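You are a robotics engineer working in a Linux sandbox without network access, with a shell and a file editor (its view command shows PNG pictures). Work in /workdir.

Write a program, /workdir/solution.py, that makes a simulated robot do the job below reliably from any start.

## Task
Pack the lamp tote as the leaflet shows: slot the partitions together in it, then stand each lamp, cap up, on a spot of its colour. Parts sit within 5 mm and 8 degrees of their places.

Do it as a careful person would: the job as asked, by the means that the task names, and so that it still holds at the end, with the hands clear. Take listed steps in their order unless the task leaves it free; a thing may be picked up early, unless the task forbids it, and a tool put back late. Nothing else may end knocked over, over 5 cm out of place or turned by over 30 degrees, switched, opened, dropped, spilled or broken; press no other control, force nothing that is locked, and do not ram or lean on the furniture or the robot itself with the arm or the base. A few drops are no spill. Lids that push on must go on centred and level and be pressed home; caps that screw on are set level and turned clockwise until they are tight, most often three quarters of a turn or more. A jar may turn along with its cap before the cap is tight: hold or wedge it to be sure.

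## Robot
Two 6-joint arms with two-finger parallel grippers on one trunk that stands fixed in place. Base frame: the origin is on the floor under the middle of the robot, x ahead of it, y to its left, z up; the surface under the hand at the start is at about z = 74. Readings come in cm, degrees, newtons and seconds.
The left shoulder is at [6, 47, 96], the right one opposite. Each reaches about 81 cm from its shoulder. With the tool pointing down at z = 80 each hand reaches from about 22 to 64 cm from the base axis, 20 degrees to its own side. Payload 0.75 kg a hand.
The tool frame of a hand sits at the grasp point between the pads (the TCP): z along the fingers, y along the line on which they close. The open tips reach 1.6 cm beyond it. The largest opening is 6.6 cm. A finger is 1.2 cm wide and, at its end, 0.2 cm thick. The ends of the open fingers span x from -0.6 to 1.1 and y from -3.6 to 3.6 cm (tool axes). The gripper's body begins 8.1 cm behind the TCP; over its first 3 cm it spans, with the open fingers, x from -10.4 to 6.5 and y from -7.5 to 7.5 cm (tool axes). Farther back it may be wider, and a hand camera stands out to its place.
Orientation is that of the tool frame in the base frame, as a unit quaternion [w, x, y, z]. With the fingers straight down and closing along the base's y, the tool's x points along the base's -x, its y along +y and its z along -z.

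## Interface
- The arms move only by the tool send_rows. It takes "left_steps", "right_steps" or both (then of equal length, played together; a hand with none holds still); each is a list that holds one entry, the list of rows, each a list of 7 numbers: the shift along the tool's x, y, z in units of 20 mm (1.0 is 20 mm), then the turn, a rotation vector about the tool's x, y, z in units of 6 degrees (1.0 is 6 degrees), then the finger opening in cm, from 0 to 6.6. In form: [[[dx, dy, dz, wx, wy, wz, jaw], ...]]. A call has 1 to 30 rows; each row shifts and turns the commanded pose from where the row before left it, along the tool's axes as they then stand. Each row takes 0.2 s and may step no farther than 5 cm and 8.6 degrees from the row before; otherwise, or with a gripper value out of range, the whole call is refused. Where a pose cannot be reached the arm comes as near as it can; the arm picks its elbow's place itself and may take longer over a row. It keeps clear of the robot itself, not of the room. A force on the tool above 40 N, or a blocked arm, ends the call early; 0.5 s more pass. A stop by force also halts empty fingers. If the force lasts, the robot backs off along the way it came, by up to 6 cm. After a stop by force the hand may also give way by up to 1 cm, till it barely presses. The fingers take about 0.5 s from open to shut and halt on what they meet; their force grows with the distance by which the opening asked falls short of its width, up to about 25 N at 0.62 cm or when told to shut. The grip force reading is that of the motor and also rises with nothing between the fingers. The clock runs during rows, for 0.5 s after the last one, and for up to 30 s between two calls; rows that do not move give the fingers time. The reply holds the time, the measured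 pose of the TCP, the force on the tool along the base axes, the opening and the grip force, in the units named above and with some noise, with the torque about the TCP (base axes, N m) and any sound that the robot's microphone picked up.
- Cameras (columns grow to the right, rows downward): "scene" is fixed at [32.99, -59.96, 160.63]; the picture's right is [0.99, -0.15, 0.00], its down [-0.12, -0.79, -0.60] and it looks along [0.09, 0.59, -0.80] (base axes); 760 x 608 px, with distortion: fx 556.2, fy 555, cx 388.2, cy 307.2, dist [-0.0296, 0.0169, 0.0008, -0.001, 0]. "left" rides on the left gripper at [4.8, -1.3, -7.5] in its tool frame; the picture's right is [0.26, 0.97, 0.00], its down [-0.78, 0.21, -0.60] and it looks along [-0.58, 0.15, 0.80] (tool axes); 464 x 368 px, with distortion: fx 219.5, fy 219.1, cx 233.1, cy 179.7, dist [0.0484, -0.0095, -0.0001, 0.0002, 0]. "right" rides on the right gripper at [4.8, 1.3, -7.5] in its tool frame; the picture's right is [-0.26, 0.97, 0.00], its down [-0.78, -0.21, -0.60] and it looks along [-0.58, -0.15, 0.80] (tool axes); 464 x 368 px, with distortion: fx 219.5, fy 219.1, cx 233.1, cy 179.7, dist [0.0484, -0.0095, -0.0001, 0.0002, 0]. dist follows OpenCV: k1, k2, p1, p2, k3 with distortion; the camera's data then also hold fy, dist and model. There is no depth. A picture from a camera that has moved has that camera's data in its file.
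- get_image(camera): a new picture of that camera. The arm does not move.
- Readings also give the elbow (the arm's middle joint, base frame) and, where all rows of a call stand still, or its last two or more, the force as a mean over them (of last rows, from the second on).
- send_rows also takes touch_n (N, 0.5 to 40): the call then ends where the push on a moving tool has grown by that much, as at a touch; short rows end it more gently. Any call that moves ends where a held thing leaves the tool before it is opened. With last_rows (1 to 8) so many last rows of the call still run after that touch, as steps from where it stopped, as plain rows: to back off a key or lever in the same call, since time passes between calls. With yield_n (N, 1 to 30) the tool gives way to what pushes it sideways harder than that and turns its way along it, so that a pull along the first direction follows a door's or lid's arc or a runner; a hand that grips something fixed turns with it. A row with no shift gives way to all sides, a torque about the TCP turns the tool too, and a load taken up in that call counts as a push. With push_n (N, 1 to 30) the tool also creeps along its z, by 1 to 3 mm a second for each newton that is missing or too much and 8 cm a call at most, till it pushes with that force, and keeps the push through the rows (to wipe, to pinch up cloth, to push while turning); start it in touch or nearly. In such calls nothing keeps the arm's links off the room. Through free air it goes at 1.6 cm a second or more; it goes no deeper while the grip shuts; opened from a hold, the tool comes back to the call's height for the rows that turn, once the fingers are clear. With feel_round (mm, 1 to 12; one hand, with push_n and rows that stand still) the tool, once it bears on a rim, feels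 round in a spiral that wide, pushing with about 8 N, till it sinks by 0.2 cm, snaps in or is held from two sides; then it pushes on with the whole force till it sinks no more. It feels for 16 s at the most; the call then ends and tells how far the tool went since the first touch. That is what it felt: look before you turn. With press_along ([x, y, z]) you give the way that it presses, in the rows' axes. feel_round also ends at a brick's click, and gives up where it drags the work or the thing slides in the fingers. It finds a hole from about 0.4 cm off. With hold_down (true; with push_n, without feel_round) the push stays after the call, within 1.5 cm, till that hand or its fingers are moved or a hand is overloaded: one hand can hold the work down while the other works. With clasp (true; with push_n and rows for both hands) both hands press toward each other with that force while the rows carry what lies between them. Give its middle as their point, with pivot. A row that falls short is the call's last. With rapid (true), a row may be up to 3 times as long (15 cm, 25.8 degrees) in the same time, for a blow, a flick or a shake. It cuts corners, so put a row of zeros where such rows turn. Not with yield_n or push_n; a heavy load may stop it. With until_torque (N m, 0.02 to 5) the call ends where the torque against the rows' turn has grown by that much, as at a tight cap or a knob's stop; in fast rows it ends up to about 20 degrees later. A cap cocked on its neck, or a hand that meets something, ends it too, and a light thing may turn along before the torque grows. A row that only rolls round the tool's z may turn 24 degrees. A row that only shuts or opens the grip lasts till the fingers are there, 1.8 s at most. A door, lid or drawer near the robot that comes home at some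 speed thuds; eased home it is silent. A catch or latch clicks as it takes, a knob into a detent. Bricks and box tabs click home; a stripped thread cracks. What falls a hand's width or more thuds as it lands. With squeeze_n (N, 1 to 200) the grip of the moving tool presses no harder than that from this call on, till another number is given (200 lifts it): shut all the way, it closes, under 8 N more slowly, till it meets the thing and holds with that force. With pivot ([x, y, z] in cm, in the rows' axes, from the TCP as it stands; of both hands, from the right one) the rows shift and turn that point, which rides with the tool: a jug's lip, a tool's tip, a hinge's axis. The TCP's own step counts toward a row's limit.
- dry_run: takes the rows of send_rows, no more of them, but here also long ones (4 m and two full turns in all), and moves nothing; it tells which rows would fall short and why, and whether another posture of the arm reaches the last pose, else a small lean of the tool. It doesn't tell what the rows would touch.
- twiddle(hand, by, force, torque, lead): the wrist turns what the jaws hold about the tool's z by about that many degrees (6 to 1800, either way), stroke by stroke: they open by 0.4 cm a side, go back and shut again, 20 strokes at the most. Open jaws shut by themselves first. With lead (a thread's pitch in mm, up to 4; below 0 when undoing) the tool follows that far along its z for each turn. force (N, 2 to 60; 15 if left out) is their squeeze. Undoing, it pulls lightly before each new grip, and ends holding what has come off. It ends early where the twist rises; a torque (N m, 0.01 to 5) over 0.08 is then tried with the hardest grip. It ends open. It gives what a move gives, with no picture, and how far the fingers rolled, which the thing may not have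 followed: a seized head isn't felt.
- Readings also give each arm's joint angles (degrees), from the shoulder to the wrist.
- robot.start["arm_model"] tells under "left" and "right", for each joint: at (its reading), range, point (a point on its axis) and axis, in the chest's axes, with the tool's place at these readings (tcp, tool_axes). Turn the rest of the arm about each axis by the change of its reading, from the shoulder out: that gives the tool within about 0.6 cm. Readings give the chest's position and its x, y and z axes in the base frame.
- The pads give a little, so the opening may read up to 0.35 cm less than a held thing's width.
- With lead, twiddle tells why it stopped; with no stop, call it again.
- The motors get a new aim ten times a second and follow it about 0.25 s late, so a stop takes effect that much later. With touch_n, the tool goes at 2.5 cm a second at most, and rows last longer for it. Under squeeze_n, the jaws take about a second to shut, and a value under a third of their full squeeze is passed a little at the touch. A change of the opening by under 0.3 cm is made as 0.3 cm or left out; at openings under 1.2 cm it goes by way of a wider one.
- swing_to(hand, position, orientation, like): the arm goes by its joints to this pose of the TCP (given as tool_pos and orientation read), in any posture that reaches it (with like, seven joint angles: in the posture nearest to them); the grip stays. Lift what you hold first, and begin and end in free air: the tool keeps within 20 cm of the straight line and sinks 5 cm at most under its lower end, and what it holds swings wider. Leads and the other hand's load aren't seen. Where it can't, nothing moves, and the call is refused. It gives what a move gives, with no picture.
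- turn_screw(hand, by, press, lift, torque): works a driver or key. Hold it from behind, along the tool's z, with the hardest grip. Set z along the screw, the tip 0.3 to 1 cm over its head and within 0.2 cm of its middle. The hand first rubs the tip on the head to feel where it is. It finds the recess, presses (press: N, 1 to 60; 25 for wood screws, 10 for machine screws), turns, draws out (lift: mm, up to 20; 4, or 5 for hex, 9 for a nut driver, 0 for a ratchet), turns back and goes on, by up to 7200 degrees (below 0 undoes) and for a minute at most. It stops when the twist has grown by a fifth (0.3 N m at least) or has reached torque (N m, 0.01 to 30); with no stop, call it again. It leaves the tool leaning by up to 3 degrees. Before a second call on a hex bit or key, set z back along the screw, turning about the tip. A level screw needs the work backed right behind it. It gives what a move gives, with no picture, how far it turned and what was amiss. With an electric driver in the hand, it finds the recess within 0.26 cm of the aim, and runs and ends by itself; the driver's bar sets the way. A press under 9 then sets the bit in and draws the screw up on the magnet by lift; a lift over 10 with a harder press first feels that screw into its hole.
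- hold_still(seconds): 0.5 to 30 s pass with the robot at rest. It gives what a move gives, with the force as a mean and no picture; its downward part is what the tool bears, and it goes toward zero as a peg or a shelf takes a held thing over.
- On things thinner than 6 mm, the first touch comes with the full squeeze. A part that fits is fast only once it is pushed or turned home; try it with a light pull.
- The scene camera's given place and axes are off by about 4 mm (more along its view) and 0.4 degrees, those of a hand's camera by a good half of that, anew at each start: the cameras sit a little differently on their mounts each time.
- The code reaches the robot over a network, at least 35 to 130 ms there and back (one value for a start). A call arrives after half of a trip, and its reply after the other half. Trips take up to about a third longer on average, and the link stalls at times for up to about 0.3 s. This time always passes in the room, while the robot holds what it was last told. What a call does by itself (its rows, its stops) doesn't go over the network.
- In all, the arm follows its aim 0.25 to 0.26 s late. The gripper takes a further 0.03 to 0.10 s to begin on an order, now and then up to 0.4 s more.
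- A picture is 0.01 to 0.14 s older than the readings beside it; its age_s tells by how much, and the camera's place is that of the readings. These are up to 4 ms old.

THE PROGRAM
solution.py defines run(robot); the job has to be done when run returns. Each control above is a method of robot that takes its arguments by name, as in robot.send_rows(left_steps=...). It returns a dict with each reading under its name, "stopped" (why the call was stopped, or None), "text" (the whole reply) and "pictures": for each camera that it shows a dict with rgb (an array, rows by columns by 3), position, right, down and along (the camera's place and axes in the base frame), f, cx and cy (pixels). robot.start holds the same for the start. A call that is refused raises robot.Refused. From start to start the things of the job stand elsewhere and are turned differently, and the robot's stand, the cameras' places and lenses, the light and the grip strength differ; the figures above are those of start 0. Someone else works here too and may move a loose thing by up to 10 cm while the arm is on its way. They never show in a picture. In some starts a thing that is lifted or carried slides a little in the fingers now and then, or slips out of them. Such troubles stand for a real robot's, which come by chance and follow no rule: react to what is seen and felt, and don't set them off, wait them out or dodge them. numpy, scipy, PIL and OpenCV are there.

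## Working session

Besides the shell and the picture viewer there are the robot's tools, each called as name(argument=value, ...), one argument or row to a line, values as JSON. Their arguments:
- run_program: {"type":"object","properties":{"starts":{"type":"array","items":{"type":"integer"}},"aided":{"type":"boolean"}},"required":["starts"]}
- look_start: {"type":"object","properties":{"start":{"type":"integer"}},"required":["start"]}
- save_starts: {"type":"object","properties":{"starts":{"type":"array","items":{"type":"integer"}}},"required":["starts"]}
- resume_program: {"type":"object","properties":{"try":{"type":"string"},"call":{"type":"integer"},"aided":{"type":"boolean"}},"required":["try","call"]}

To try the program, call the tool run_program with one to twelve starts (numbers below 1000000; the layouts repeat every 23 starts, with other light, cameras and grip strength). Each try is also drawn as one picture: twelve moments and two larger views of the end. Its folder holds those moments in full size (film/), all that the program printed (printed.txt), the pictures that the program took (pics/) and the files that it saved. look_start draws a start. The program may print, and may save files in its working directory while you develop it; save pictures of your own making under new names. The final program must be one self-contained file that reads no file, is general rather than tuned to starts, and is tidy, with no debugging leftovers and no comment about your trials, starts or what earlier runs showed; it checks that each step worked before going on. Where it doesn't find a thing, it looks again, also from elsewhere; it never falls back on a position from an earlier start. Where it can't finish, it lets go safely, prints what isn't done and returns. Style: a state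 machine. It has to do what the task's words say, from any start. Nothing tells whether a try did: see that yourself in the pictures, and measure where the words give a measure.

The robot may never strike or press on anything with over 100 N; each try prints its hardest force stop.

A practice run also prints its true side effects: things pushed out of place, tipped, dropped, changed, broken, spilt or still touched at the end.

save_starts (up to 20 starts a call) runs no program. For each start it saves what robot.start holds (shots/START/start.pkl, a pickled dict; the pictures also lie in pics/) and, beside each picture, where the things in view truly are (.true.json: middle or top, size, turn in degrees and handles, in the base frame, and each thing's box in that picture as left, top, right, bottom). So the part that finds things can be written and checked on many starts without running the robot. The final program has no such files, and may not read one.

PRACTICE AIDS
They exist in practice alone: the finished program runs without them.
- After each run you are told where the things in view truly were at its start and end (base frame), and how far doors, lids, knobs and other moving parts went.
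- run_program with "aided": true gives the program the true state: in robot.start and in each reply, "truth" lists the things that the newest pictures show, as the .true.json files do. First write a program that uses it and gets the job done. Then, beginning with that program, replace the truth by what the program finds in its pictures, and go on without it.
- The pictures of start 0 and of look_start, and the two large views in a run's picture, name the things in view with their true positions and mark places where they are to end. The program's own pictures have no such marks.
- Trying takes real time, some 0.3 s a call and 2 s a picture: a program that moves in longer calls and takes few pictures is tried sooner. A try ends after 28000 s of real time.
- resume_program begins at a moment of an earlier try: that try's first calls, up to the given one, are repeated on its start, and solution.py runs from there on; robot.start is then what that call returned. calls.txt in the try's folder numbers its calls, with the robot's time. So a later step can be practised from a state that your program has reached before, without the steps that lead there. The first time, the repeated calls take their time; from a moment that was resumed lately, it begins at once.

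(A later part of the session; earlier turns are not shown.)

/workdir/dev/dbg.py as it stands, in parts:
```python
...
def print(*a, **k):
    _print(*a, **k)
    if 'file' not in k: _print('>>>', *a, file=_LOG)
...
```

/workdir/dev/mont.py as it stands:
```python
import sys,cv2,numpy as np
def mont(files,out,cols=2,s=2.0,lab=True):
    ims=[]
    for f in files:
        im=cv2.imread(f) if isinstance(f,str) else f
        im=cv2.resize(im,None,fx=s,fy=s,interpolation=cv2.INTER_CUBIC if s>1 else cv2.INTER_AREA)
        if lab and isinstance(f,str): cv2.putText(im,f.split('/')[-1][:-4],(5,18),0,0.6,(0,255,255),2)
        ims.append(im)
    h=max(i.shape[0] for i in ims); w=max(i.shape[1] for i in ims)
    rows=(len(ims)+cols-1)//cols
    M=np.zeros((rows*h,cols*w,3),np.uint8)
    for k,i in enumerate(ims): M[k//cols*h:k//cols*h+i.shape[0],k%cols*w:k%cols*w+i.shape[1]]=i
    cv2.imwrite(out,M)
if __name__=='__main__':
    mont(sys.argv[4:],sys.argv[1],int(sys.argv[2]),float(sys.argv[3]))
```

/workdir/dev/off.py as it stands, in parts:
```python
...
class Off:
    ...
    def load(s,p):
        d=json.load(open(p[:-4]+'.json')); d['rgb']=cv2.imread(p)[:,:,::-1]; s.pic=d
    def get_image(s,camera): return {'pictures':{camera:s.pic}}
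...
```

run_program(
  starts=[3212,3213,3214,3215,3216,3217,3218,3219,3220,3221,3222,3240],
)

```text
start 3212: the program ran to its end; ended at 1147 s after 512 calls; force stops 0; side effects: none; picture: runs/041_start3212/film.png
truly, at the start (base frame, cm): grey lamp tote middle [43.3, -0.9, 76.7], turned -86.0 degrees; long partition middle [56.5, 2.0, 77.3], turned -90.0 degrees; short partition middle [49.5, -25.0, 77.3], turned -13.0 degrees; short partition middle [48.6, -28.9, 77.3], turned -13.0 degrees; short partition middle [47.7, -32.8, 77.3], turned -13.0 degrees; short partition middle [46.8, -36.7, 77.3], turned -13.0 degrees; red reflector lamp middle [47.6, 21.5, 77.8], turned 166.0 degrees; red reflector lamp middle [29.9, -9.6, 77.8], turned 12.0 degrees; yellow reflector lamp middle [29.1, 12.2, 77.8], turned -130.0 degrees; yellow reflector lamp middle [38.9, 34.8, 77.8], turned -28.0 degrees; green reflector lamp middle [56.3, -16.7, 77.8], turned 94.0 degrees; green reflector lamp middle [55.8, 27.6, 77.8], turned -63.0 degrees; blue reflector lamp middle [56.5, 42.2, 77.8], turned 144.0 degrees; blue reflector lamp middle [29.1, -21.1, 77.8], turned 62.0 degrees; white reflector lamp middle [35.5, 24.4, 77.8], turned 83.0 degrees; white reflector lamp middle [42.7, 44.6, 77.8], turned 60.0 degrees
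truly, at the end (base frame, cm): grey lamp tote middle [43.5, -1.3, 76.7], turned -86.0 degrees; long partition middle [43.5, -1.3, 76.9], turned -86.0 degrees; short partition middle [42.8, 7.3, 76.9], turned 4.0 degrees; short partition middle [44.1, -9.9, 76.9], turned 4.0 degrees; short partition middle [43.2, 1.5, 76.9], turned 3.0 degrees; short partition middle [43.6, -4.1, 76.9], turned 3.0 degrees; red reflector lamp middle [39.8, 9.8, 78.2], turned 155.0 degrees; red reflector lamp middle [45.5, 10.4, 78.2], turned 47.0 degrees; yellow reflector lamp middle [45.9, 4.6, 78.2], turned -110.0 degrees; yellow reflector lamp middle [40.2, 4.3, 78.2], turned 36.0 degrees; green reflector lamp middle [46.3, -1.1, 78.2], turned 114.0 degrees; green reflector lamp middle [40.6, -1.4, 78.2], turned -74.0 degrees; blue reflector lamp middle [41.1, -7.0, 78.2], turned 132.0 degrees; blue reflector lamp middle [46.7, -6.8, 78.2], turned 111.0 degrees; white reflector lamp middle [41.4, -12.8, 78.2], turned 147.0 degrees; white reflector lamp middle [47.2, -12.5, 78.2], turned -10.0 degrees
Trouble in insert: the long partition does not go in
The tote is packed.

start 3213: the program ran to its end; ended at 1140 s after 534 calls; force stops 0; side effects: lt white2 is still touched; picture: runs/041_start3213/film.png
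truly, at the start (base frame, cm): grey lamp tote middle [36.5, -7.4, 76.7], turned -85.0 degrees; long partition middle [54.3, -5.9, 77.3], turned -87.0 degrees; short partition middle [46.7, -32.8, 77.3], turned -10.0 degrees; short partition middle [46.0, -36.8, 77.3], turned -10.0 degrees; short partition middle [45.3, -40.7, 77.3], turned -10.0 degrees; short partition middle [44.6, -44.6, 77.3], turned -10.0 degrees; red reflector lamp middle [54.8, 14.3, 77.8], turned -88.0 degrees; red reflector lamp middle [21.8, -40.0, 77.8], turned 162.0 degrees; yellow reflector lamp middle [23.2, 34.9, 77.8], turned 54.0 degrees; yellow reflector lamp middle [32.9, 14.3, 77.8], turned -132.0 degrees; green reflector lamp middle [24.1, -25.3, 77.8], turned 1.0 degrees; green reflector lamp middle [41.8, 17.8, 77.8], turned 101.0 degrees; blue reflector lamp middle [23.1, -2.2, 77.8], turned 10.0 degrees; blue reflector lamp middle [52.9, -25.8, 77.8], turned -3.0 degrees; white reflector lamp middle [40.9, 31.3, 77.8], turned -15.0 degrees; white reflector lamp middle [28.0, 25.4, 77.8], turned -3.0 degrees
truly, at the end (base frame, cm): grey lamp tote middle [36.4, -7.1, 76.7], turned -85.0 degrees; long partition middle [36.5, -7.1, 76.9], turned -85.0 degrees; short partition middle [36.7, -9.9, 76.9], turned 5.0 degrees; short partition middle [37.3, -15.6, 76.9], turned 5.0 degrees; short partition middle [35.7, 1.4, 76.9], turned 5.0 degrees; red reflector lamp middle [32.4, 4.0, 78.2], turned -113.0 degrees; red reflector lamp middle [38.3, 4.6, 78.2], turned 63.0 degrees; yellow reflector lamp middle [33.0, -1.6, 78.2], turned 22.0 degrees; yellow reflector lamp middle [38.6, -1.1, 78.2], turned -126.0 degrees; green reflector lamp middle [33.6, -7.4, 78.2], turned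 108.0 degrees; blue reflector lamp middle [39.7, -12.6, 78.2], turned -15.0 degrees; blue reflector lamp middle [34.0, -13.1, 78.2], turned 12.0 degrees; white reflector lamp middle [34.7, -18.9, 78.2], turned 36.0 degrees; white reflector lamp middle [34.2, 49.9, 98.2], turned 45.0 degrees; wide partition holder middle [45.6, -39.0, 75.1], turned -11.0 degrees
Trouble in fetch: the green lamp is not seen in its place
Trouble in set_down: the white lamp does not come down on the table
Trouble in set_down: the white lamp does not come down on the table
Trouble in set_down: the white lamp does not come down on the table
Trouble in set_down: the white lamp does not come down on the table
Trouble in set_down: the white lamp does not come down on the table
Trouble in set_down: the white lamp does not come down on the table
Trouble in set_down: the white lamp does not come down on the table
Trouble in set_down: the white lamp does not come down on the table
Not done: white lamp

start 3214: the program ran to its end; ended at 1167 s after 515 calls; force stops 0; side effects: none; picture: runs/041_start3214/film.png
truly, at the start (base frame, cm): grey lamp tote middle [34.5, 1.8, 76.7], turned -89.0 degrees; long partition middle [50.3, -5.9, 77.3], turned -90.0 degrees; short partition middle [39.7, -23.0, 77.3], turned 4.0 degrees; short partition middle [39.9, -27.0, 77.3], turned 4.0 degrees; short partition middle [40.2, -31.0, 77.3], turned 4.0 degrees; short partition middle [40.4, -35.0, 77.3], turned 4.0 degrees; red reflector lamp middle [66.0, 28.0, 77.8], turned 138.0 degrees; red reflector lamp middle [25.9, -18.8, 77.8], turned 14.0 degrees; yellow reflector lamp middle [26.9, 22.4, 77.8], turned 23.0 degrees; yellow reflector lamp middle [28.3, 33.9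, 77.8], turned -40.0 degrees; green reflector lamp middle [29.3, -30.5, 77.8], turned -94.0 degrees; green reflector lamp middle [51.4, 36.3, 77.8], turned 11.0 degrees; blue reflector lamp middle [42.4, 39.8, 77.8], turned 114.0 degrees; blue reflector lamp middle [23.4, 4.8, 77.8], turned 30.0 degrees; white reflector lamp middle [38.5, 30.9, 77.8], turned -17.0 degrees; white reflector lamp middle [51.2, 22.4, 77.8], turned 77.0 degrees
truly, at the end (base frame, cm): grey lamp tote middle [34.4, 2.1, 76.7], turned -90.0 degrees; long partition middle [34.4, 2.1, 76.9], turned -90.0 degrees; short partition middle [34.4, -6.5, 76.9], turned 0.0 degrees; short partition middle [34.4, -0.7, 76.9], turned 0.0 degrees; short partition middle [34.4, 10.7, 76.9], turned -179.0 degrees; short partition middle [34.4, 5.0, 76.9], turned 0.0 degrees; red reflector lamp middle [37.0, 13.6, 78.2], turned 23.0 degrees; red reflector lamp middle [31.5, 13.6, 78.2], turned -46.0 degrees; yellow reflector lamp middle [37.1, 7.9, 78.2], turned 23.0 degrees; yellow reflector lamp middle [31.5, 7.8, 78.2], turned -54.0 degrees; green reflector lamp middle [31.6, 2.1, 78.2], turned -79.0 degrees; green reflector lamp middle [37.3, 2.1, 78.2], turned -19.0 degrees; blue reflector lamp middle [31.6, -3.7, 78.2], turned 85.0 degrees; blue reflector lamp middle [37.4, -3.5, 78.2], turned 1.0 degrees; white reflector lamp middle [31.6, -9.3, 78.2], turned -92.0 degrees; white reflector lamp middle [37.3, -9.3, 78.2], turned 32.0 degrees
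The tote is packed.

start 3215: the program ran to its end; ended at 1272 s after 561 calls; force stops 0; side effects: none; picture: runs/041_start3215/film.png
truly, at the start (base frame, cm): grey lamp tote middle [37.7, -4.3, 76.7], turned -86.0 degrees; long partition middle [49.3, -11.9, 77.3], turned -92.0 degrees; short partition middle [47.2, -32.2, 77.3], turned -5.0 degrees; short partition middle [46.8, -36.2, 77.3], turned -5.0 degrees; short partition middle [46.4, -40.2, 77.3], turned -5.0 degrees; short partition middle [46.1, -44.2, 77.3], turned -5.0 degrees; red reflector lamp middle [58.1, 11.2, 77.8], turned -122.0 degrees; red reflector lamp middle [32.5, -30.5, 77.8], turned -29.0 degrees; yellow reflector lamp middle [22.7, -9.5, 77.8], turned 164.0 degrees; yellow reflector lamp middle [27.9, 24.6, 77.8], turned -53.0 degrees; green reflector lamp middle [29.3, -43.7, 77.8], turned -99.0 degrees; green reflector lamp middle [40.3, 18.2, 77.8], turned 99.0 degrees; blue reflector lamp middle [60.3, 22.8, 77.8], turned 72.0 degrees; blue reflector lamp middle [22.7, -17.9, 77.8], turned 113.0 degrees; white reflector lamp middle [41.3, 29.0, 77.8], turned 153.0 degrees; white reflector lamp middle [23.6, 13.8, 77.8], turned -133.0 degrees
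truly, at the end (base frame, cm): grey lamp tote middle [38.0, -4.2, 76.7], turned -87.0 degrees; long partition middle [38.0, -4.2, 76.9], turned -87.0 degrees; short partition middle [37.5, 4.4, 76.9], turned 3.0 degrees; short partition middle [38.1, -7.1, 76.9], turned 3.0 degrees; short partition middle [38.5, -12.7, 76.9], turned 3.0 degrees; short partition middle [37.8, -1.3, 76.9], turned 4.0 degrees; red reflector lamp middle [40.1, 7.4, 78.2], turned -133.0 degrees; red reflector lamp middle [34.5, 6.8, 78.2], turned -71.0 degrees; yellow reflector lamp middle [35.0, 1.2, 78.2], turned 33.0 degrees; yellow reflector lamp middle [40.6, 1.7, 78.2], turned -50.0 degrees; green reflector lamp middle [40.9, -4.3, 78.2], turned -9.0 degrees; green reflector lamp middle [35.3, -4.6, 78.2], turned 87.0 degrees; blue reflector lamp middle [35.5, -9.9, 78.2], turned 65.0 degrees; white reflector lamp middle [35.9, -15.9, 78.2], turned -144.0 degrees; white reflector lamp middle [41.4, -15.5, 78.2], turned -175.0 degrees; wide partition holder middle [46.5, -38.5, 75.1], turned -5.0 degrees
Trouble in fetch: the right arm was stopped: stopped in row 10 (right hand): the held thing left the tool; the commanded pose is now the measured one
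The tote is packed.

start 3216: the program ran to its end; ended at 1230 s after 558 calls; force stops 0; side effects: none; picture: runs/041_start3216/film.png
truly, at the start (base frame, cm): grey lamp tote middle [50.3, -4.0, 76.7], turned -87.0 degrees; long partition middle [63.1, -15.0, 77.3], turned -95.0 degrees; short partition middle [46.9, -22.9, 77.3], turned -3.0 degrees; short partition middle [46.7, -26.8, 77.3], turned -3.0 degrees; short partition middle [46.4, -30.8, 77.3], turned -3.0 degrees; short partition middle [46.2, -34.8, 77.3], turned -3.0 degrees; red reflector lamp middle [56.0, 16.7, 77.8], turned -21.0 degrees; red reflector lamp middle [57.6, -40.2, 77.8], turned 2.0 degrees; yellow reflector lamp middle [35.4, -0.1, 77.8], turned -111.0 degrees; yellow reflector lamp middle [34.6, 23.9, 77.8], turned 144.0 degrees; green reflector lamp middle [31.9, -28.4, 77.8], turned 120.0 degrees; green reflector lamp middle [71.4, 20.8, 77.8], turned -120.0 degrees; blue reflector lamp middle [46.5, 18.8, 77.8], turned -160.0 degrees; blue reflector lamp middle [36.6, -8.8, 77.8], turned -15.0 degrees; white reflector lamp middle [47.5, 30.7, 77.8], turned 21.0 degrees; white reflector lamp middle [34.7, 7.5, 77.8], turned 176.0 degrees
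truly, at the end (base frame, cm): grey lamp tote middle [50.5, -3.9, 76.7], turned -87.0 degrees; long partition middle [50.5, -3.9, 76.9], turned -87.0 degrees; short partition middle [50.3, -1.2, 76.9], turned 2.0 degrees; short partition middle [50.6, -6.8, 76.9], turned 2.0 degrees; short partition middle [50.0, 4.6, 76.9], turned 179.0 degrees; short partition middle [51.0, -12.5, 76.9], turned 3.0 degrees; red reflector lamp middle [52.7, 7.7, 78.2], turned -33.0 degrees; red reflector lamp middle [47.0, 7.3, 78.2], turned 5.0 degrees; yellow reflector lamp middle [52.8, 1.9, 78.2], turned -93.0 degrees; yellow reflector lamp middle [47.3, 1.7, 78.2], turned 178.0 degrees; green reflector lamp middle [47.6, -4.1, 78.2], turned 78.0 degrees; green reflector lamp middle [53.2, -3.8, 78.2], turned -88.0 degrees; blue reflector lamp middle [48.0, -9.9, 78.2], turned -113.0 degrees; blue reflector lamp middle [53.6, -9.6, 78.2], turned -27.0 degrees; white reflector lamp middle [53.7, -15.3, 78.2], turned -20.0 degrees; white reflector lamp middle [48.3, -15.5, 78.2], turned 164.0 degrees
The tote is packed.

start 3217: the program ran to its end; ended at 1177 s after 536 calls; force stops 0; side effects: none; picture: runs/041_start3217/film.png
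truly, at the start (base frame, cm): grey lamp tote middle [47.8, -13.5, 76.7], turned -91.0 degrees; long partition middle [65.4, -8.1, 77.3], turned -89.0 degrees; short partition middle [58.4, -40.6, 77.3], turned -37.0 degrees; short partition middle [56.1, -43.8, 77.3], turned -37.0 degrees; short partition middle [53.7, -47.0, 77.3], turned -37.0 degrees; short partition middle [51.3, -50.3, 77.3], turned -37.0 degrees; red reflector lamp middle [34.4, 10.8, 77.8], turned 153.0 degrees; red reflector lamp middle [33.9, -29.3, 77.8], turned 105.0 degrees; yellow reflector lamp middle [35.4, -0.2, 77.8], turned 66.0 degrees; yellow reflector lamp middle [50.2, 9.5, 77.8], turned 142.0 degrees; green reflector lamp middle [33.1, -39.8, 77.8], turned -111.0 degrees; green reflector lamp middle [36.3, 23.1, 77.8], turned -116.0 degrees; blue reflector lamp middle [58.4, 8.8, 77.8], turned -98.0 degrees; blue reflector lamp middle [35.6, -17.8, 77.8], turned 52.0 degrees; white reflector lamp middle [66.2, 20.2, 77.8], turned 132.0 degrees; white reflector lamp middle [48.9, 18.2, 77.8], turned 67.0 degrees
truly, at the end (base frame, cm): grey lamp tote middle [47.7, -13.4, 76.7], turned -91.0 degrees; long partition middle [47.7, -13.4, 76.9], turned -91.0 degrees; short partition middle [47.7, -16.2, 76.9], turned -1.0 degrees; short partition middle [47.6, -21.9, 76.9], turned -1.0 degrees; short partition middle [47.8, -10.6, 76.9], turned -1.0 degrees; short partition middle [47.9, -4.9, 76.9], turned -1.0 degrees; red reflector lamp middle [50.6, -2.1, 78.2], turned 137.0 degrees; red reflector lamp middle [45.0, -2.1, 78.2], turned 59.0 degrees; yellow reflector lamp middle [50.6, -7.7, 78.2], turned 51.0 degrees; yellow reflector lamp middle [45.0, -7.7, 78.2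], turned 156.0 degrees; green reflector lamp middle [50.6, -13.4, 78.2], turned -82.0 degrees; green reflector lamp middle [44.8, -13.3, 78.2], turned -42.0 degrees; blue reflector lamp middle [50.3, -19.2, 78.2], turned -54.0 degrees; blue reflector lamp middle [44.7, -19.0, 78.2], turned 52.0 degrees; white reflector lamp middle [44.6, -24.8, 78.2], turned 131.0 degrees; white reflector lamp middle [50.1, -24.8, 78.2], turned 112.0 degrees
The tote is packed.

start 3218: the program ran to its end; ended at 1214 s after 554 calls; force stops 0; side effects: none; picture: runs/041_start3218/film.png
truly, at the start (base frame, cm): grey lamp tote middle [46.5, 6.3, 76.7], turned -90.0 degrees; long partition middle [60.4, 6.0, 77.3], turned -88.0 degrees; short partition middle [58.8, -25.5, 77.3], turned -39.0 degrees; short partition middle [56.3, -28.6, 77.3], turned -39.0 degrees; short partition middle [53.9, -31.8, 77.3], turned -39.0 degrees; short partition middle [51.4, -34.9, 77.3], turned -39.0 degrees; red reflector lamp middle [32.5, 38.0, 77.8], turned 87.0 degrees; red reflector lamp middle [33.4, -36.0, 77.8], turned -168.0 degrees; yellow reflector lamp middle [66.1, 19.9, 77.8], turned -86.0 degrees; yellow reflector lamp middle [71.7, 31.8, 77.8], turned 162.0 degrees; green reflector lamp middle [37.0, -16.3, 77.8], turned -172.0 degrees; green reflector lamp middle [62.9, 41.8, 77.8], turned -134.0 degrees; blue reflector lamp middle [43.7, 31.8, 77.8], turned -157.0 degrees; blue reflector lamp middle [33.4, 0.7, 77.8], turned -50.0 degrees; white reflector lamp middle [33.0, 29.8, 77.8], turned 33.0 degrees; white reflector lamp middle [34.7, 19.3, 77.8], turned -170.0 degrees
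truly, at the end (base frame, cm): grey lamp tote middle [46.5, 6.3, 76.7], turned -90.0 degrees; long partition middle [46.5, 6.4, 76.9], turned -90.0 degrees; short partition middle [46.5, 14.9, 76.9], turned -180.0 degrees; short partition middle [46.5, 9.2, 76.9], turned 180.0 degrees; short partition middle [46.5, 3.5, 76.9], turned 0.0 degrees; short partition middle [46.5, -2.2, 76.9], turned 0.0 degrees; red reflector lamp middle [43.6, 17.6, 78.2], turned 72.0 degrees; red reflector lamp middle [49.3, 17.8, 78.2], turned -123.0 degrees; yellow reflector lamp middle [49.2, 12.0, 78.2], turned 167.0 degrees; yellow reflector lamp middle [43.7, 12.2, 78.2], turned -139.0 degrees; green reflector lamp middle [43.8, 6.4, 78.2], turned 127.0 degrees; green reflector lamp middle [49.4, 6.3, 78.2], turned -165.0 degrees; blue reflector lamp middle [43.5, 0.7, 78.2], turned -173.0 degrees; blue reflector lamp middle [49.3, 0.6, 78.2], turned -34.0 degrees; white reflector lamp middle [49.4, -5.0, 78.2], turned 92.0 degrees; white reflector lamp middle [43.7, -5.1, 78.2], turned -125.0 degrees
The tote is packed.

start 3219: the program ran to its end; ended at 1163 s after 525 calls; force stops 0; side effects: none; picture: runs/041_start3219/film.png
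truly, at the start (base frame, cm): grey lamp tote middle [47.7, -5.8, 76.7], turned -90.0 degrees; long partition middle [62.5, -1.3, 77.3], turned -72.0 degrees; short partition middle [48.1, -36.2, 77.3], turned 32.0 degrees; short partition middle [50.2, -39.6, 77.3], turned 32.0 degrees; short partition middle [52.3, -43.0, 77.3], turned 32.0 degrees; short partition middle [54.4, -46.4, 77.3], turned 32.0 degrees; red reflector lamp middle [48.4, 34.1, 77.8], turned -175.0 degrees; red reflector lamp middle [38.6, -25.7, 77.8], turned -126.0 degrees; yellow reflector lamp middle [50.5, 25.6, 77.8], turned -27.0 degrees; yellow reflector lamp middle [35.8, 1.6, 77.8], turned 4.0 degrees; green reflector lamp middle [64.1, -19.8, 77.8], turned 89.0 degrees; green reflector lamp middle [38.8, 19.8, 77.8], turned -54.0 degrees; blue reflector lamp middle [53.4, 16.0, 77.8], turned -93.0 degrees; blue reflector lamp middle [36.0, -17.6, 77.8], turned 77.0 degrees; white reflector lamp middle [61.7, 29.9, 77.8], turned 84.0 degrees; white reflector lamp middle [32.0, -9.6, 77.8], turned 73.0 degrees
truly, at the end (base frame, cm): grey lamp tote middle [47.6, -5.9, 76.7], turned -90.0 degrees; long partition middle [47.7, -5.8, 76.9], turned -90.0 degrees; short partition middle [47.6, 2.7, 76.9], turned -179.0 degrees; short partition middle [47.7, -3.0, 76.9], turned 0.0 degrees; short partition middle [47.7, -8.7, 76.9], turned 0.0 degrees; short partition middle [47.7, -14.4, 76.9], turned 0.0 degrees; red reflector lamp middle [50.4, 5.6, 78.2], turned 155.0 degrees; red reflector lamp middle [44.8, 5.5, 78.2], turned -170.0 degrees; yellow reflector lamp middle [44.8, -0.1, 78.2], turned -41.0 degrees; yellow reflector lamp middle [50.5, -0.1, 78.2], turned 4.0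 degrees; green reflector lamp middle [50.5, -5.7, 78.2], turned 105.0 degrees; green reflector lamp middle [44.7, -5.8, 78.2], turned -105.0 degrees; blue reflector lamp middle [44.7, -11.5, 78.2], turned -47.0 degrees; blue reflector lamp middle [50.7, -11.4, 78.2], turned 78.0 degrees; white reflector lamp middle [50.6, -17.1, 78.2], turned 25.0 degrees; white reflector lamp middle [44.9, -17.2, 78.2], turned 58.0 degrees
Trouble in fetch: the green lamp is not seen in its place
The tote is packed.

start 3220: the program ran to its end; ended at 1133 s after 502 calls; force stops 0; side effects: none; picture: runs/041_start3220/film.png
truly, at the start (base frame, cm): grey lamp tote middle [44.1, 0.8, 76.7], turned -87.0 degrees; long partition middle [59.1, -1.5, 77.3], turned -82.0 degrees; short partition middle [58.4, -21.7, 77.3], turned -1.0 degrees; short partition middle [58.3, -25.7, 77.3], turned -1.0 degrees; short partition middle [58.2, -29.7, 77.3], turned -1.0 degrees; short partition middle [58.1, -33.7, 77.3], turned -1.0 degrees; red reflector lamp middle [63.9, 23.3, 77.8], turned -118.0 degrees; red reflector lamp middle [39.2, -37.4, 77.8], turned 31.0 degrees; yellow reflector lamp middle [32.3, 32.7, 77.8], turned -89.0 degrees; yellow reflector lamp middle [57.1, 32.2, 77.8], turned 77.0 degrees; green reflector lamp middle [40.8, -22.6, 77.8], turned -12.0 degrees; green reflector lamp middle [48.8, 24.9, 77.8], turned -42.0 degrees; blue reflector lamp middle [30.7, 25.3, 77.8], turned 18.0 degrees; blue reflector lamp middle [28.8, -17.8, 77.8], turned 33.0 degrees; white reflector lamp middle [40.1, 44.1, 77.8], turned 73.0 degrees; white reflector lamp middle [30.5, 9.3, 77.8], turned -66.0 degrees
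truly, at the end (base frame, cm): grey lamp tote middle [44.3, 0.8, 76.7], turned -87.0 degrees; long partition middle [44.3, 0.8, 76.9], turned -87.0 degrees; short partition middle [44.5, -2.1, 76.9], turned 3.0 degrees; short partition middle [44.7, -7.7, 76.9], turned 4.0 degrees; short partition middle [44.1, 3.6, 76.9], turned 3.0 degrees; short partition middle [43.8, 9.3, 76.9], turned -177.0 degrees; red reflector lamp middle [46.4, 12.3, 78.2], turned 126.0 degrees; red reflector lamp middle [40.6, 12.1, 78.2], turned 16.0 degrees; yellow reflector lamp middle [40.9, 6.3, 78.2], turned -100.0 degrees; yellow reflector lamp middle [46.7, 6.6, 78.2], turned 50.0 degrees; green reflector lamp middle [41.5, 0.7, 78.2], turned 7.0 degrees; green reflector lamp middle [47.2, 0.9, 78.2], turned -53.0 degrees; blue reflector lamp middle [41.6, -5.0, 78.2], turned -53.0 degrees; blue reflector lamp middle [47.5, -4.7, 78.2], turned -5.0 degrees; white reflector lamp middle [42.0, -11.0, 78.2], turned -58.0 degrees; white reflector lamp middle [47.9, -10.2, 78.2], turned -92.0 degrees
The tote is packed.

start 3221: the program ran to its end; ended at 1340 s after 587 calls; force stops 0; side effects: none; picture: runs/041_start3221/film.png
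truly, at the start (base frame, cm): grey lamp tote middle [49.7, 6.6, 76.7], turned -87.0 degrees; long partition middle [61.7, 0.1, 77.3], turned -93.0 degrees; short partition middle [48.4, -18.3, 77.3], turned -9.0 degrees; short partition middle [47.8, -22.3, 77.3], turned -9.0 degrees; short partition middle [47.2, -26.2, 77.3], turned -9.0 degrees; short partition middle [46.6, -30.2, 77.3], turned -9.0 degrees; red reflector lamp middle [74.3, 34.1, 77.8], turned 38.0 degrees; red reflector lamp middle [35.1, -3.9, 77.8], turned 5.0 degrees; yellow reflector lamp middle [43.8, 49.0, 77.8], turned 60.0 degrees; yellow reflector lamp middle [53.3, 46.2, 77.8], turned -83.0 degrees; green reflector lamp middle [32.8, -16.3, 77.8], turned -101.0 degrees; green reflector lamp middle [50.4, 32.3, 77.8], turned 133.0 degrees; blue reflector lamp middle [42.1, 28.7, 77.8], turned -85.0 degrees; blue reflector lamp middle [33.9, 3.0, 77.8], turned -2.0 degrees; white reflector lamp middle [66.4, 28.9, 77.8], turned 176.0 degrees; white reflector lamp middle [33.2, 18.4, 77.8], turned -124.0 degrees
truly, at the end (base frame, cm): grey lamp tote middle [44.1, 9.4, 76.7], turned -86.0 degrees; long partition middle [44.1, 9.4, 76.9], turned 94.0 degrees; short partition middle [43.5, 17.9, 76.9], turned 3.0 degrees; short partition middle [43.9, 12.2, 76.9], turned 4.0 degrees; short partition middle [44.6, 0.8, 76.9], turned 3.0 degrees; short partition middle [44.3, 6.5, 76.9], turned -176.0 degrees; red reflector lamp middle [46.0, 21.2, 78.2], turned -78.0 degrees; red reflector lamp middle [40.4, 20.6, 78.2], turned 25.0 degrees; yellow reflector lamp middle [46.4, 15.4, 78.2], turned 19.0 degrees; yellow reflector lamp middle [40.7, 14.9, 78.2], turned -123.0 degrees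; green reflector lamp middle [41.4, 9.3, 78.2], turned -52.0 degrees; green reflector lamp middle [46.9, 9.6, 78.2], turned 107.0 degrees; blue reflector lamp middle [41.7, 3.6, 78.2], turned -96.0 degrees; blue reflector lamp middle [47.2, 3.9, 78.2], turned 17.0 degrees; white reflector lamp middle [47.7, -1.7, 78.2], turned 151.0 degrees; white reflector lamp middle [41.9, -2.1, 78.2], turned -149.0 degrees
Trouble in calibrate: the views of the tote do not agree
Trouble in choose: no green lamp is known
The tote is packed.

start 3222: the program ran to its end; ended at 1181 s after 520 calls; force stops 0; side effects: none; picture: runs/041_start3222/film.png
truly, at the start (base frame, cm): grey lamp tote middle [41.4, -3.5, 76.7], turned -101.0 degrees; long partition middle [59.0, -4.7, 77.3], turned -89.0 degrees; short partition middle [52.7, -25.9, 77.3], turned -6.0 degrees; short partition middle [52.3, -29.9, 77.3], turned -6.0 degrees; short partition middle [51.9, -33.9, 77.3], turned -6.0 degrees; short partition middle [51.5, -37.9, 77.3], turned -6.0 degrees; red reflector lamp middle [49.4, 20.3, 77.8], turned -169.0 degrees; red reflector lamp middle [41.2, -34.8, 77.8], turned -80.0 degrees; yellow reflector lamp middle [58.7, 36.6, 77.8], turned -12.0 degrees; yellow reflector lamp middle [30.1, 35.0, 77.8], turned 28.0 degrees; green reflector lamp middle [33.2, -33.1, 77.8], turned 80.0 degrees; green reflector lamp middle [39.8, 25.8, 77.8], turned -99.0 degrees; blue reflector lamp middle [34.4, 17.1, 77.8], turned 157.0 degrees; blue reflector lamp middle [28.7, -24.7, 77.8], turned 70.0 degrees; white reflector lamp middle [60.2, 25.5, 77.8], turned -120.0 degrees; white reflector lamp middle [28.2, 1.8, 77.8], turned 83.0 degrees
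truly, at the end (base frame, cm): grey lamp tote middle [41.4, -3.5, 76.7], turned -101.0 degrees; long partition middle [41.4, -3.4, 76.9], turned -101.0 degrees; short partition middle [43.1, 4.9, 76.9], turned 170.0 degrees; short partition middle [40.8, -6.3, 76.9], turned -12.0 degrees; short partition middle [39.8, -11.8, 76.9], turned -12.0 degrees; short partition middle [42.0, -0.7, 76.9], turned -12.0 degrees; red reflector lamp middle [46.4, 7.1, 78.2], turned 166.0 degrees; red reflector lamp middle [40.9, 8.2, 78.2], turned -136.0 degrees; yellow reflector lamp middle [45.4, 1.5, 78.2], turned -37.0 degrees; yellow reflector lamp middle [39.8, 2.6, 78.2], turned 93.0 degrees; green reflector lamp middle [38.7, -2.9, 78.2], turned 85.0 degrees; green reflector lamp middle [44.2, -4.1, 78.2], turned 175.0 degrees; blue reflector lamp middle [37.6, -8.5, 78.2], turned 86.0 degrees; blue reflector lamp middle [43.1, -9.7, 78.2], turned 150.0 degrees; white reflector lamp middle [36.4, -14.1, 78.2], turned 170.0 degrees; white reflector lamp middle [42.1, -15.4, 78.2], turned -33.0 degrees
The tote is packed.

start 3240: the program ran to its end; ended at 1213 s after 564 calls; force stops 0; side effects: none; picture: runs/041_start3240/film.png
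truly, at the start (base frame, cm): grey lamp tote middle [47.8, -13.5, 76.7], turned -91.0 degrees; long partition middle [65.4, -8.1, 77.3], turned -89.0 degrees; short partition middle [58.4, -40.6, 77.3], turned -37.0 degrees; short partition middle [56.1, -43.8, 77.3], turned -37.0 degrees; short partition middle [53.7, -47.0, 77.3], turned -37.0 degrees; short partition middle [51.3, -50.2, 77.3], turned -37.0 degrees; red reflector lamp middle [34.4, 10.8, 77.8], turned 153.0 degrees; red reflector lamp middle [33.9, -29.2, 77.8], turned 105.0 degrees; yellow reflector lamp middle [35.4, -0.2, 77.8], turned 66.0 degrees; yellow reflector lamp middle [50.2, 9.5, 77.8], turned 142.0 degrees; green reflector lamp middle [33.1, -39.8, 77.8], turned -111.0 degrees; green reflector lamp middle [36.3, 23.1, 77.8], turned -116.0 degrees; blue reflector lamp middle [58.4, 8.8, 77.8], turned -98.0 degrees; blue reflector lamp middle [35.6, -17.8, 77.8], turned 52.0 degrees; white reflector lamp middle [66.2, 20.2, 77.8], turned 132.0 degrees; white reflector lamp middle [48.9, 18.2, 77.8], turned 67.0 degrees
truly, at the end (base frame, cm): grey lamp tote middle [47.7, -13.5, 76.7], turned -92.0 degrees; long partition middle [47.7, -13.5, 76.9], turned -92.0 degrees; short partition middle [47.7, -16.3, 76.9], turned -2.0 degrees; short partition middle [47.4, -22.1, 76.9], turned -2.0 degrees; short partition middle [47.9, -10.8, 76.9], turned -3.0 degrees; short partition middle [48.0, -5.1, 76.9], turned -2.0 degrees; red reflector lamp middle [50.9, -2.3, 78.2], turned 137.0 degrees; red reflector lamp middle [45.2, -2.1, 78.2], turned 163.0 degrees; yellow reflector lamp middle [50.6, -8.0, 78.2], turned 50.0 degrees; yellow reflector lamp middle [45.1, -7.7, 78.2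], turned 141.0 degrees; green reflector lamp middle [44.9, -13.4, 78.2], turned -83.0 degrees; green reflector lamp middle [50.6, -13.7, 78.2], turned -118.0 degrees; blue reflector lamp middle [50.3, -19.2, 78.2], turned -145.0 degrees; blue reflector lamp middle [44.7, -19.2, 78.2], turned 52.0 degrees; white reflector lamp middle [44.4, -24.9, 78.2], turned 42.0 degrees; white reflector lamp middle [50.2, -25.0, 78.2], turned 111.0 degrees
Trouble in fetch: the yellow lamp is not seen in its place
The tote is packed.
```

```bash
cd /workdir && cat dev/near.py; head -5 runs/041_start3213/calls.txt | cut -c1-300; wc -l runs/041_start3213/calls.txt; sed -n '430,540p' runs/041_start3213/calls.txt | cut -c1-170
```

```text
import sys,glob; sys.path.insert(0,'/workdir/dev')
from mont import mont
d=glob.glob('/workdir/runs/'+sys.argv[1])[0]; call=int(sys.argv[2]); a,b=int(sys.argv[3]),int(sys.argv[4])
g=[int(l.split()[0]) for l in open(d+'/calls.txt') if 'get_image' in l]
f=sorted(glob.glob(d+'/pics/*.png'),key=lambda p:int(p.split('/')[-1].split('_')[0]))[3:]
print(len(g),len(f)); k=sum(c<call for c in g); print([(g[i],f[i].split('/')[-1]) for i in range(k-a,min(len(g),k+b))])
mont(f[k-a:k+b],'/workdir/tmp/%s.png'%(sys.argv[5] if len(sys.argv)>5 else 'a'),3 if a+b>4 else 2,1.0 if a+b>4 else 1.4)
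1 0.1 s get_image
2 1.5 s swing_to
3 6.6 s send_rows
4 7.4 s swing_to
5 11.0 s send_rows
534 runs/041_start3213/calls.txt
430 898.9 s send_rows
431 899.0 s get_image
432 904.2 s send_rows
433 910.9 s send_rows
434 914.7 s send_rows
435 920.3 s send_rows
436 920.4 s get_image
437 920.4 s get_image
438 923.4 s send_rows
439 925.4 s send_rows
440 927.3 s send_rows
441 929.3 s send_rows
442 931.2 s send_rows
443 933.2 s send_rows
444 935.8 s send_rows
445 938.7 s send_rows
446 940.9 s send_rows
447 940.9 s get_image
448 941.0 s get_image
449 942.8 s send_rows
450 945.7 s send_rows
451 945.8 s get_image
452 945.9 s get_image
453 948.3 s swing_to
454 954.1 s send_rows
455 954.2 s get_image
456 956.9 s send_rows
457 957.0 s get_image
458 959.9 s send_rows
459 961.4 s send_rows
460 965.4 s send_rows
461 965.4 s get_image
462 970.9 s send_rows
463 970.9 s get_image
464 975.0 s send_rows
465 977.1 s send_rows
466 979.5 s send_rows
467 980.3 s swing_to
468 984.0 s send_rows
469 984.8 s swing_to
470 987.1 s send_rows
471 989.9 s send_rows
472 990.0 s get_image
473 994.0 s send_rows
474 996.1 s send_rows
475 998.3 s send_rows
476 999.1 s swing_to
477 1003.0 s send_rows
478 1003.8 s swing_to
479 1006.0 s send_rows
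480 1009.6 s send_rows
481 1009.6 s get_image
482 1013.7 s send_rows
483 1015.9 s send_rows
484 1018.0 s send_rows
485 1018.9 s swing_to
486 1022.8 s send_rows
487 1023.6 s swing_to
488 1025.7 s send_rows
489 1030.7 s send_rows
490 1030.7 s get_image
491 1034.7 s send_rows
492 1036.9 s send_rows
493 1039.0 s send_rows
494 1039.8 s swing_to
495 1043.8 s send_rows
496 1044.5 s swing_to
497 1046.7 s send_rows
498 1050.0 s send_rows
499 1050.0 s get_image
500 1054.0 s send_rows
501 1056.2 s send_rows
502 1058.3 s send_rows
503 1059.1 s swing_to
504 1063.1 s send_rows
505 1063.8 s swing_to
506 1066.0 s send_rows
507 1070.8 s send_rows
508 1070.8 s get_image
509 1074.8 s send_rows
510 1076.9 s send_rows
511 1079.1 s send_rows
512 1079.9 s swing_to
513 1083.9 s send_rows
514 1084.6 s swing_to
515 1086.8 s send_rows
516 1091.4 s send_rows
517 1091.5 s get_image
518 1095.5 s send_rows
519 1097.6 s send_rows
520 1099.8 s send_rows
521 1100.7 s swing_to
522 1104.8 s send_rows
523 1105.5 s swing_to
524 1107.7 s send_rows
525 1110.7 s send_rows
526 1110.8 s get_image
527 1114.8 s send_rows
528 1117.0 s send_rows
529 1119.2 s send_rows
530 1123.2 s send_rows
531 1125.3 s send_rows
532 1131.9 s send_rows
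533 1134.7 s send_rows
534 1139.9 s send_rows
```

View /workdir/runs/041_start3213/film.png

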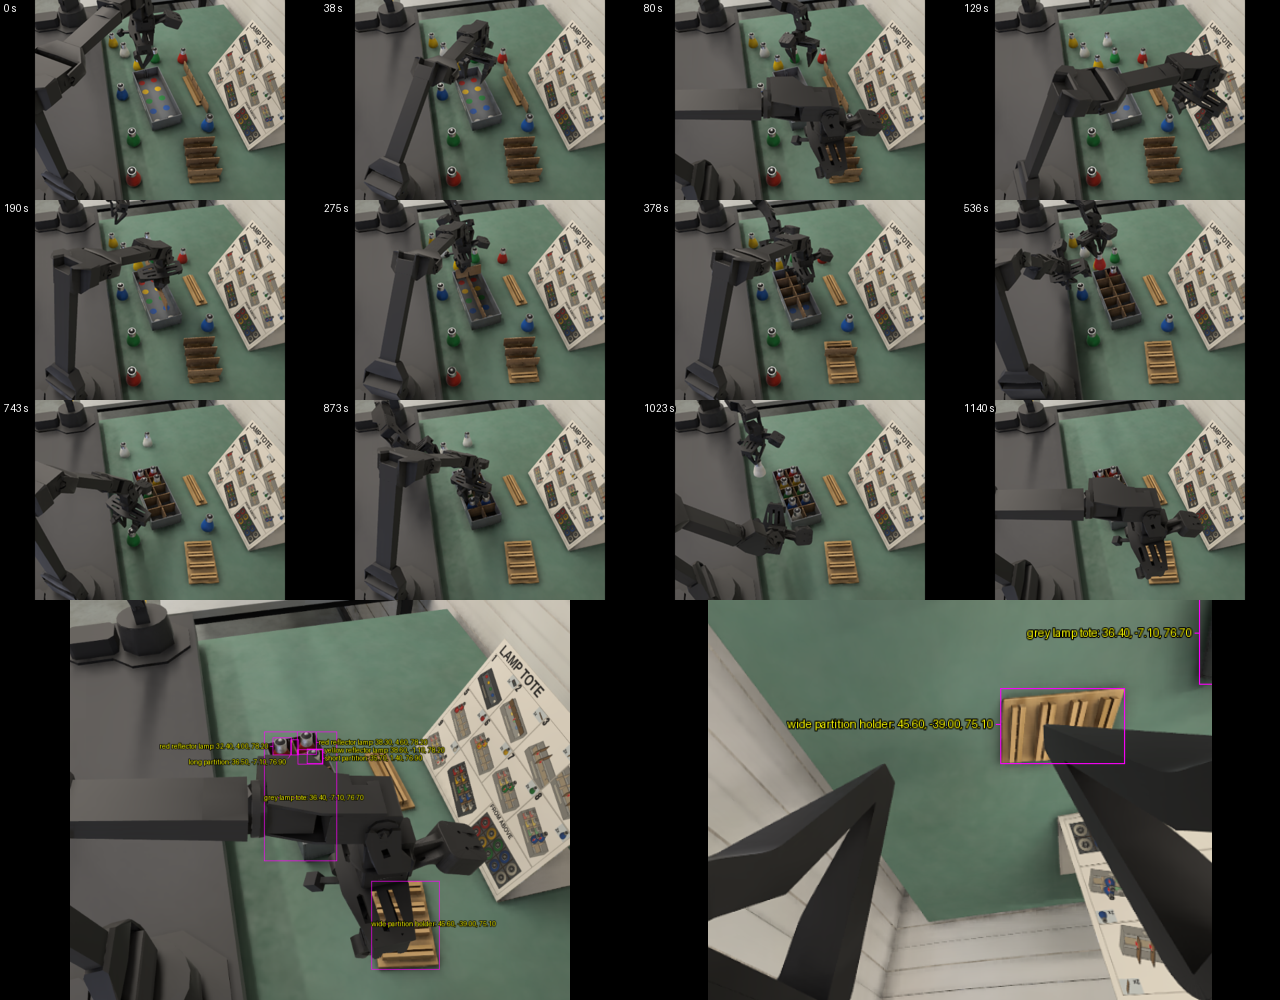

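```bash
cd /workdir && python dev/near.py 041_start3213 461 2 4; sed -n 199,300p src/d_shapes.py
```

```text
172 172
[(455, '506_left.png'), (457, '508_left.png'), (461, '512_left.png'), (463, '515_left.png'), (472, '524_left.png'), (481, '533_left.png')]
class Lamp(Shape):
    """Origin in the middle of its face, z toward the cap."""

    round, hides_itself = True, False
    GLASS = np.array([[0, 2.0], [0.15, 2.21], [0.5, 2.44], [1.0, 2.49], [1.6, 2.44], [2.5, 2.19], [3.7, 1.8],
                      [5.0, 1.34]])
    CAP, NECK, SHOULDER, HEIGHT, SEAL = 1.32, 5.04, 7.25, 7.7, 1.11
    JAW, SQUEEZE, HELD = 4.2, 24, (1.9, 3.0)
    # As it is lowered and let go it strays away from the shoulder by about this much.
    DRIFT = 0.1
    TURNS = [pose(turn_z(a * DEG)) for a in range(0, 360, 15)]
    # On its side it rests on the glass and on the cap, with its axis this many degrees from upright.
    LYING = 101

    def __init__(self, colour):
        self.colour, self.name = colour, COLOURS[colour] + ' lamp'
        self.z = np.r_[np.linspace(0, 1.6, 160, endpoint=False), np.linspace(1.6, 5.0, 160)]
        profile = PchipInterpolator(*self.GLASS.T)
        self.r, self.slope = profile(self.z), profile(self.z, 1)

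    def boxes(self, T):
        return [box(T, (-r, -r, a), (r, r, b)) for a, b, r in
                ((0, 2.3, 2.5), (2.3, 3.6, 2.2), (3.6, self.NECK, 1.8), (self.NECK, self.HEIGHT, self.CAP))]

    def balls(self):
        ring = [np.r_[1.45 * heading(a)[:2], 1.05, 1.05] for a in np.arange(10) * np.pi / 5]
        return np.array(ring + [[0, 0, 3.2, 2.0], [0, 0, 6.3, 1.4]])

    def grips(self):
        """Ways to take it by the cap, with what each costs, cheapest first; the steep ones suit a fallen lamp."""
        ways = [(tilt, 0) for tilt in range(0, 61, 10)] + [(tilt, 0.4) for tilt in range(60, 136, 15)]
        return sorted(((grip_at((0, 0, 6.25), tilt, flipped) @ pose(None, -back * UP),
                        (min(tilt, 60) / 35) ** 2 + (tilt > 40) + max(tilt - 60, 0) / 15 + back + 0.5 * flipped)
                       for (tilt, back), flipped in itertools.product(ways, (0, 1))), key=lambda grip: grip[1])

    def jaw(self, T):
        return self.JAW if T[2, 2] > 0.5 else self.JAW - 0.7

    def lowest(self, T):
        return T[2, 3] + (self.z * T[2, 2] - self.r * np.hypot(T[0, 2], T[1, 2])).min()

    def fallen(self, tilt):
        """Its pose when it leans toward x by so many degrees, with the glass on the ground at the origin."""
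        R = turn_y(tilt * DEG)
        return pose(R, [-1.6 * R[0, 2], 0, -self.lowest(pose(R))])

    def clearance(self, balls):
        """About how far some balls, given in its own frame, keep from it."""
        flank = np.c_[np.r_[self.z, np.linspace(self.NECK, self.HEIGHT, 12)], np.r_[self.r, np.full(12, self.CAP)]]
        beside = np.maximum(np.hypot(balls[:, :1], balls[:, 1:2]) - flank[:, 1], 0)
        return (np.hypot(beside, balls[:, 2:3] - flank[:, 0]) - balls[:, 3:]).min()

    def sweeps(self, T):
        """Grips from which the open fingers can sweep it along where it lies, each with the shift that does so.

        They draw it back by the neck, push it on by the face, or roll it aside with one tip behind the cap.
        """
        level = flat_pose(*T[:2, 3], np.arctan2(T[1, 2], T[0, 2]))
        ways = [((along, 0, 1.0), 0, (-5.5, 0, 0)) for along in (5.0, 5.7)]
        for side in (-1, 1):
            ways += [((-2.0, 0.4 * side, 1.8), 0, (7.5, 2 * side, 0))]
            ways += [((along, -behind * side, height), side, (0, 4.5 * side, 0))
                     for along, behind, height in ((5.4, 1.15, 2.0), (6.2, 1.15, 2.0), (5.8, 0.85, 2.25))]
        for (tip, side, shift), tilt, lean, flipped in itertools.product(
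                ways, range(-45, 46, 15), (-20, 0, 20), (0, 1)):
            R = turn_x(lean * DEG) @ tool_axes(0, tilt * DEG, flipped)
            middle = tip + R[:, 1] * np.sign(R[1, 1]) * side * self.jaw(T) / 2
            grip = inv(T) @ level @ pose(R, middle - 1.6 * R[:, 2])
            if self.clearance(moved_balls(grip, hand_balls(self.jaw(T)))) > -0.35:
                yield grip, level[:3, :3] @ shift

    def entry(self, *_):
        return [(pose(None, h * UP), check) for h, check in ((5.5, False), (3.2, False), (-0.05, True))]

    def marks(self):
        return [(COLOURS[self.colour], np.array([[1.7, 0, 1], [-1.7, 0, 1], [0, 1.7, 1], [0, -1.7, 1], [0, 0, 2.5]])),
                ('plain', np.array([[0, 0, 6.0], [0, 0, 7.2]])), ('mat', grid((-2.8, 2.8), (-2.8, 2.8), [0]))]

    def glass(self, eye):
        """Points of the glass that face an eye and are not behind the cap."""
        k, angle = grid(np.arange(60, 300, 34), np.arange(12) * np.pi / 6).T
        k, radial = k.astype(int), np.array([heading(a) for a in angle])
        P = radial * self.r[k, None] + np.outer(self.z[k], UP)
        facing = (unit(radial - np.outer(self.slope[k], UP)) * unit(eye - P)).sum(1) > 0.2
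        return P[facing & ~hidden(eye, P, self.boxes(np.eye(4))[-1:])]

    def side_marks(self):
        return [(COLOURS[self.colour], np.array([[0, 1.6, 1], [0, -1.6, 1], [0, 0, 0.7], [0, 0, 2.4], [0, 0, 3.8]])),
                ('plain', np.array([[0, 0, 5.8], [0, 0, 6.4], [0, 0, 7.0]])), ('mat', grid([0], (-2.6, 2.6), [6.2]))]

    def outline(self, eye):
        edges = Outline()
        far = max(np.hypot(eye[0], eye[1]), 1e-3)
        toward = np.array([eye[0], eye[1], 0]) / far if far > 1e-3 else heading(0)
        aside = np.cross(UP, toward)

        def around(cosine, side):
            return np.outer(cosine, toward) + np.outer(side * np.sqrt(1 - cosine ** 2), aside)

        paint = PAINT[self.colour]
        grazing = (self.r + self.slope * (eye[2] - self.z)) / far
```

View /workdir/tmp/a.png

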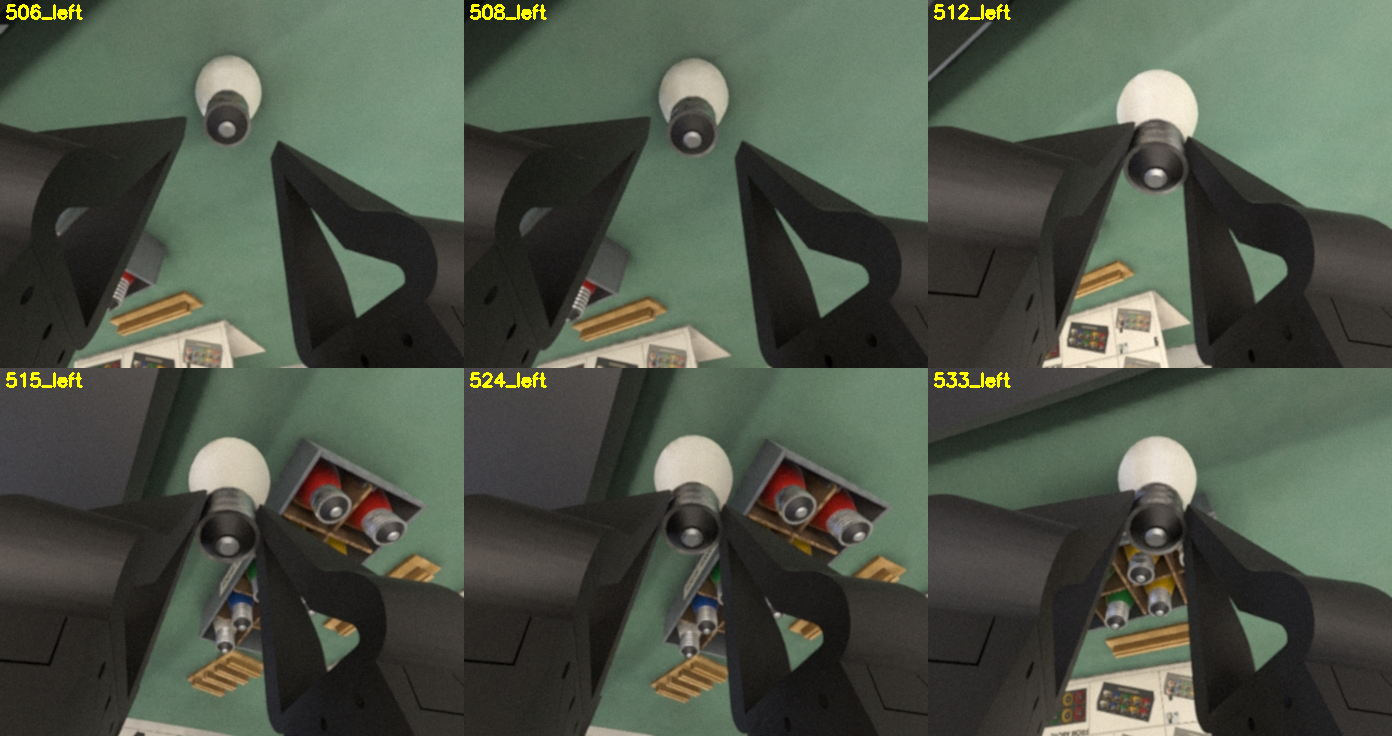

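```bash
cd /workdir && cat > solution.py <<'E'
def run(robot):
    def show(tag, r):
        print(tag, r.get('left_tool_pos'), r.get('left_orientation'), 'F', r.get('left_contact_force'), 'w', r.get('left_gripper_width'),
              [(t['centre'], t.get('tilt')) for t in r.get('truth') or [] if 'white' in t['name']])
    show('start', robot.start)
    show('pic', robot.get_image(camera='left'))
    show('still', robot.hold_still(seconds=1))
    for k in range(8):
        show('up%d' % k, robot.send_rows(left_steps=[[[0, 0, -0.1, 0, 0, 0, 0]] + [[0, 0, 0, 0, 0, 0, 0]] * 3]))
        show('pic', robot.get_image(camera='left'))
E
python - <<'E'
import json
for n in (506,508,512,515,524,533):
    d=json.load(open('/workdir/runs/041_start3213/pics/%d_left.json'%n)); print(n,d['position'],d['along'])
E
```

```text
506 [23.79, 27.97, 92.57] [0.5114, -0.2891, -0.8092]
508 [23.67, 27.96, 91.5] [0.5142, -0.2916, -0.8066]
512 [23.52, 28.06, 98.14] [0.5127, -0.2924, -0.8072]
515 [20.99, 7.11, 97.97] [0.2911, -0.5096, -0.8097]
524 [21.06, 6.77, 97.91] [0.2868, -0.4942, -0.8207]
533 [19.08, 3.97, 98.28] [0.5392, -0.1265, -0.8327]
```

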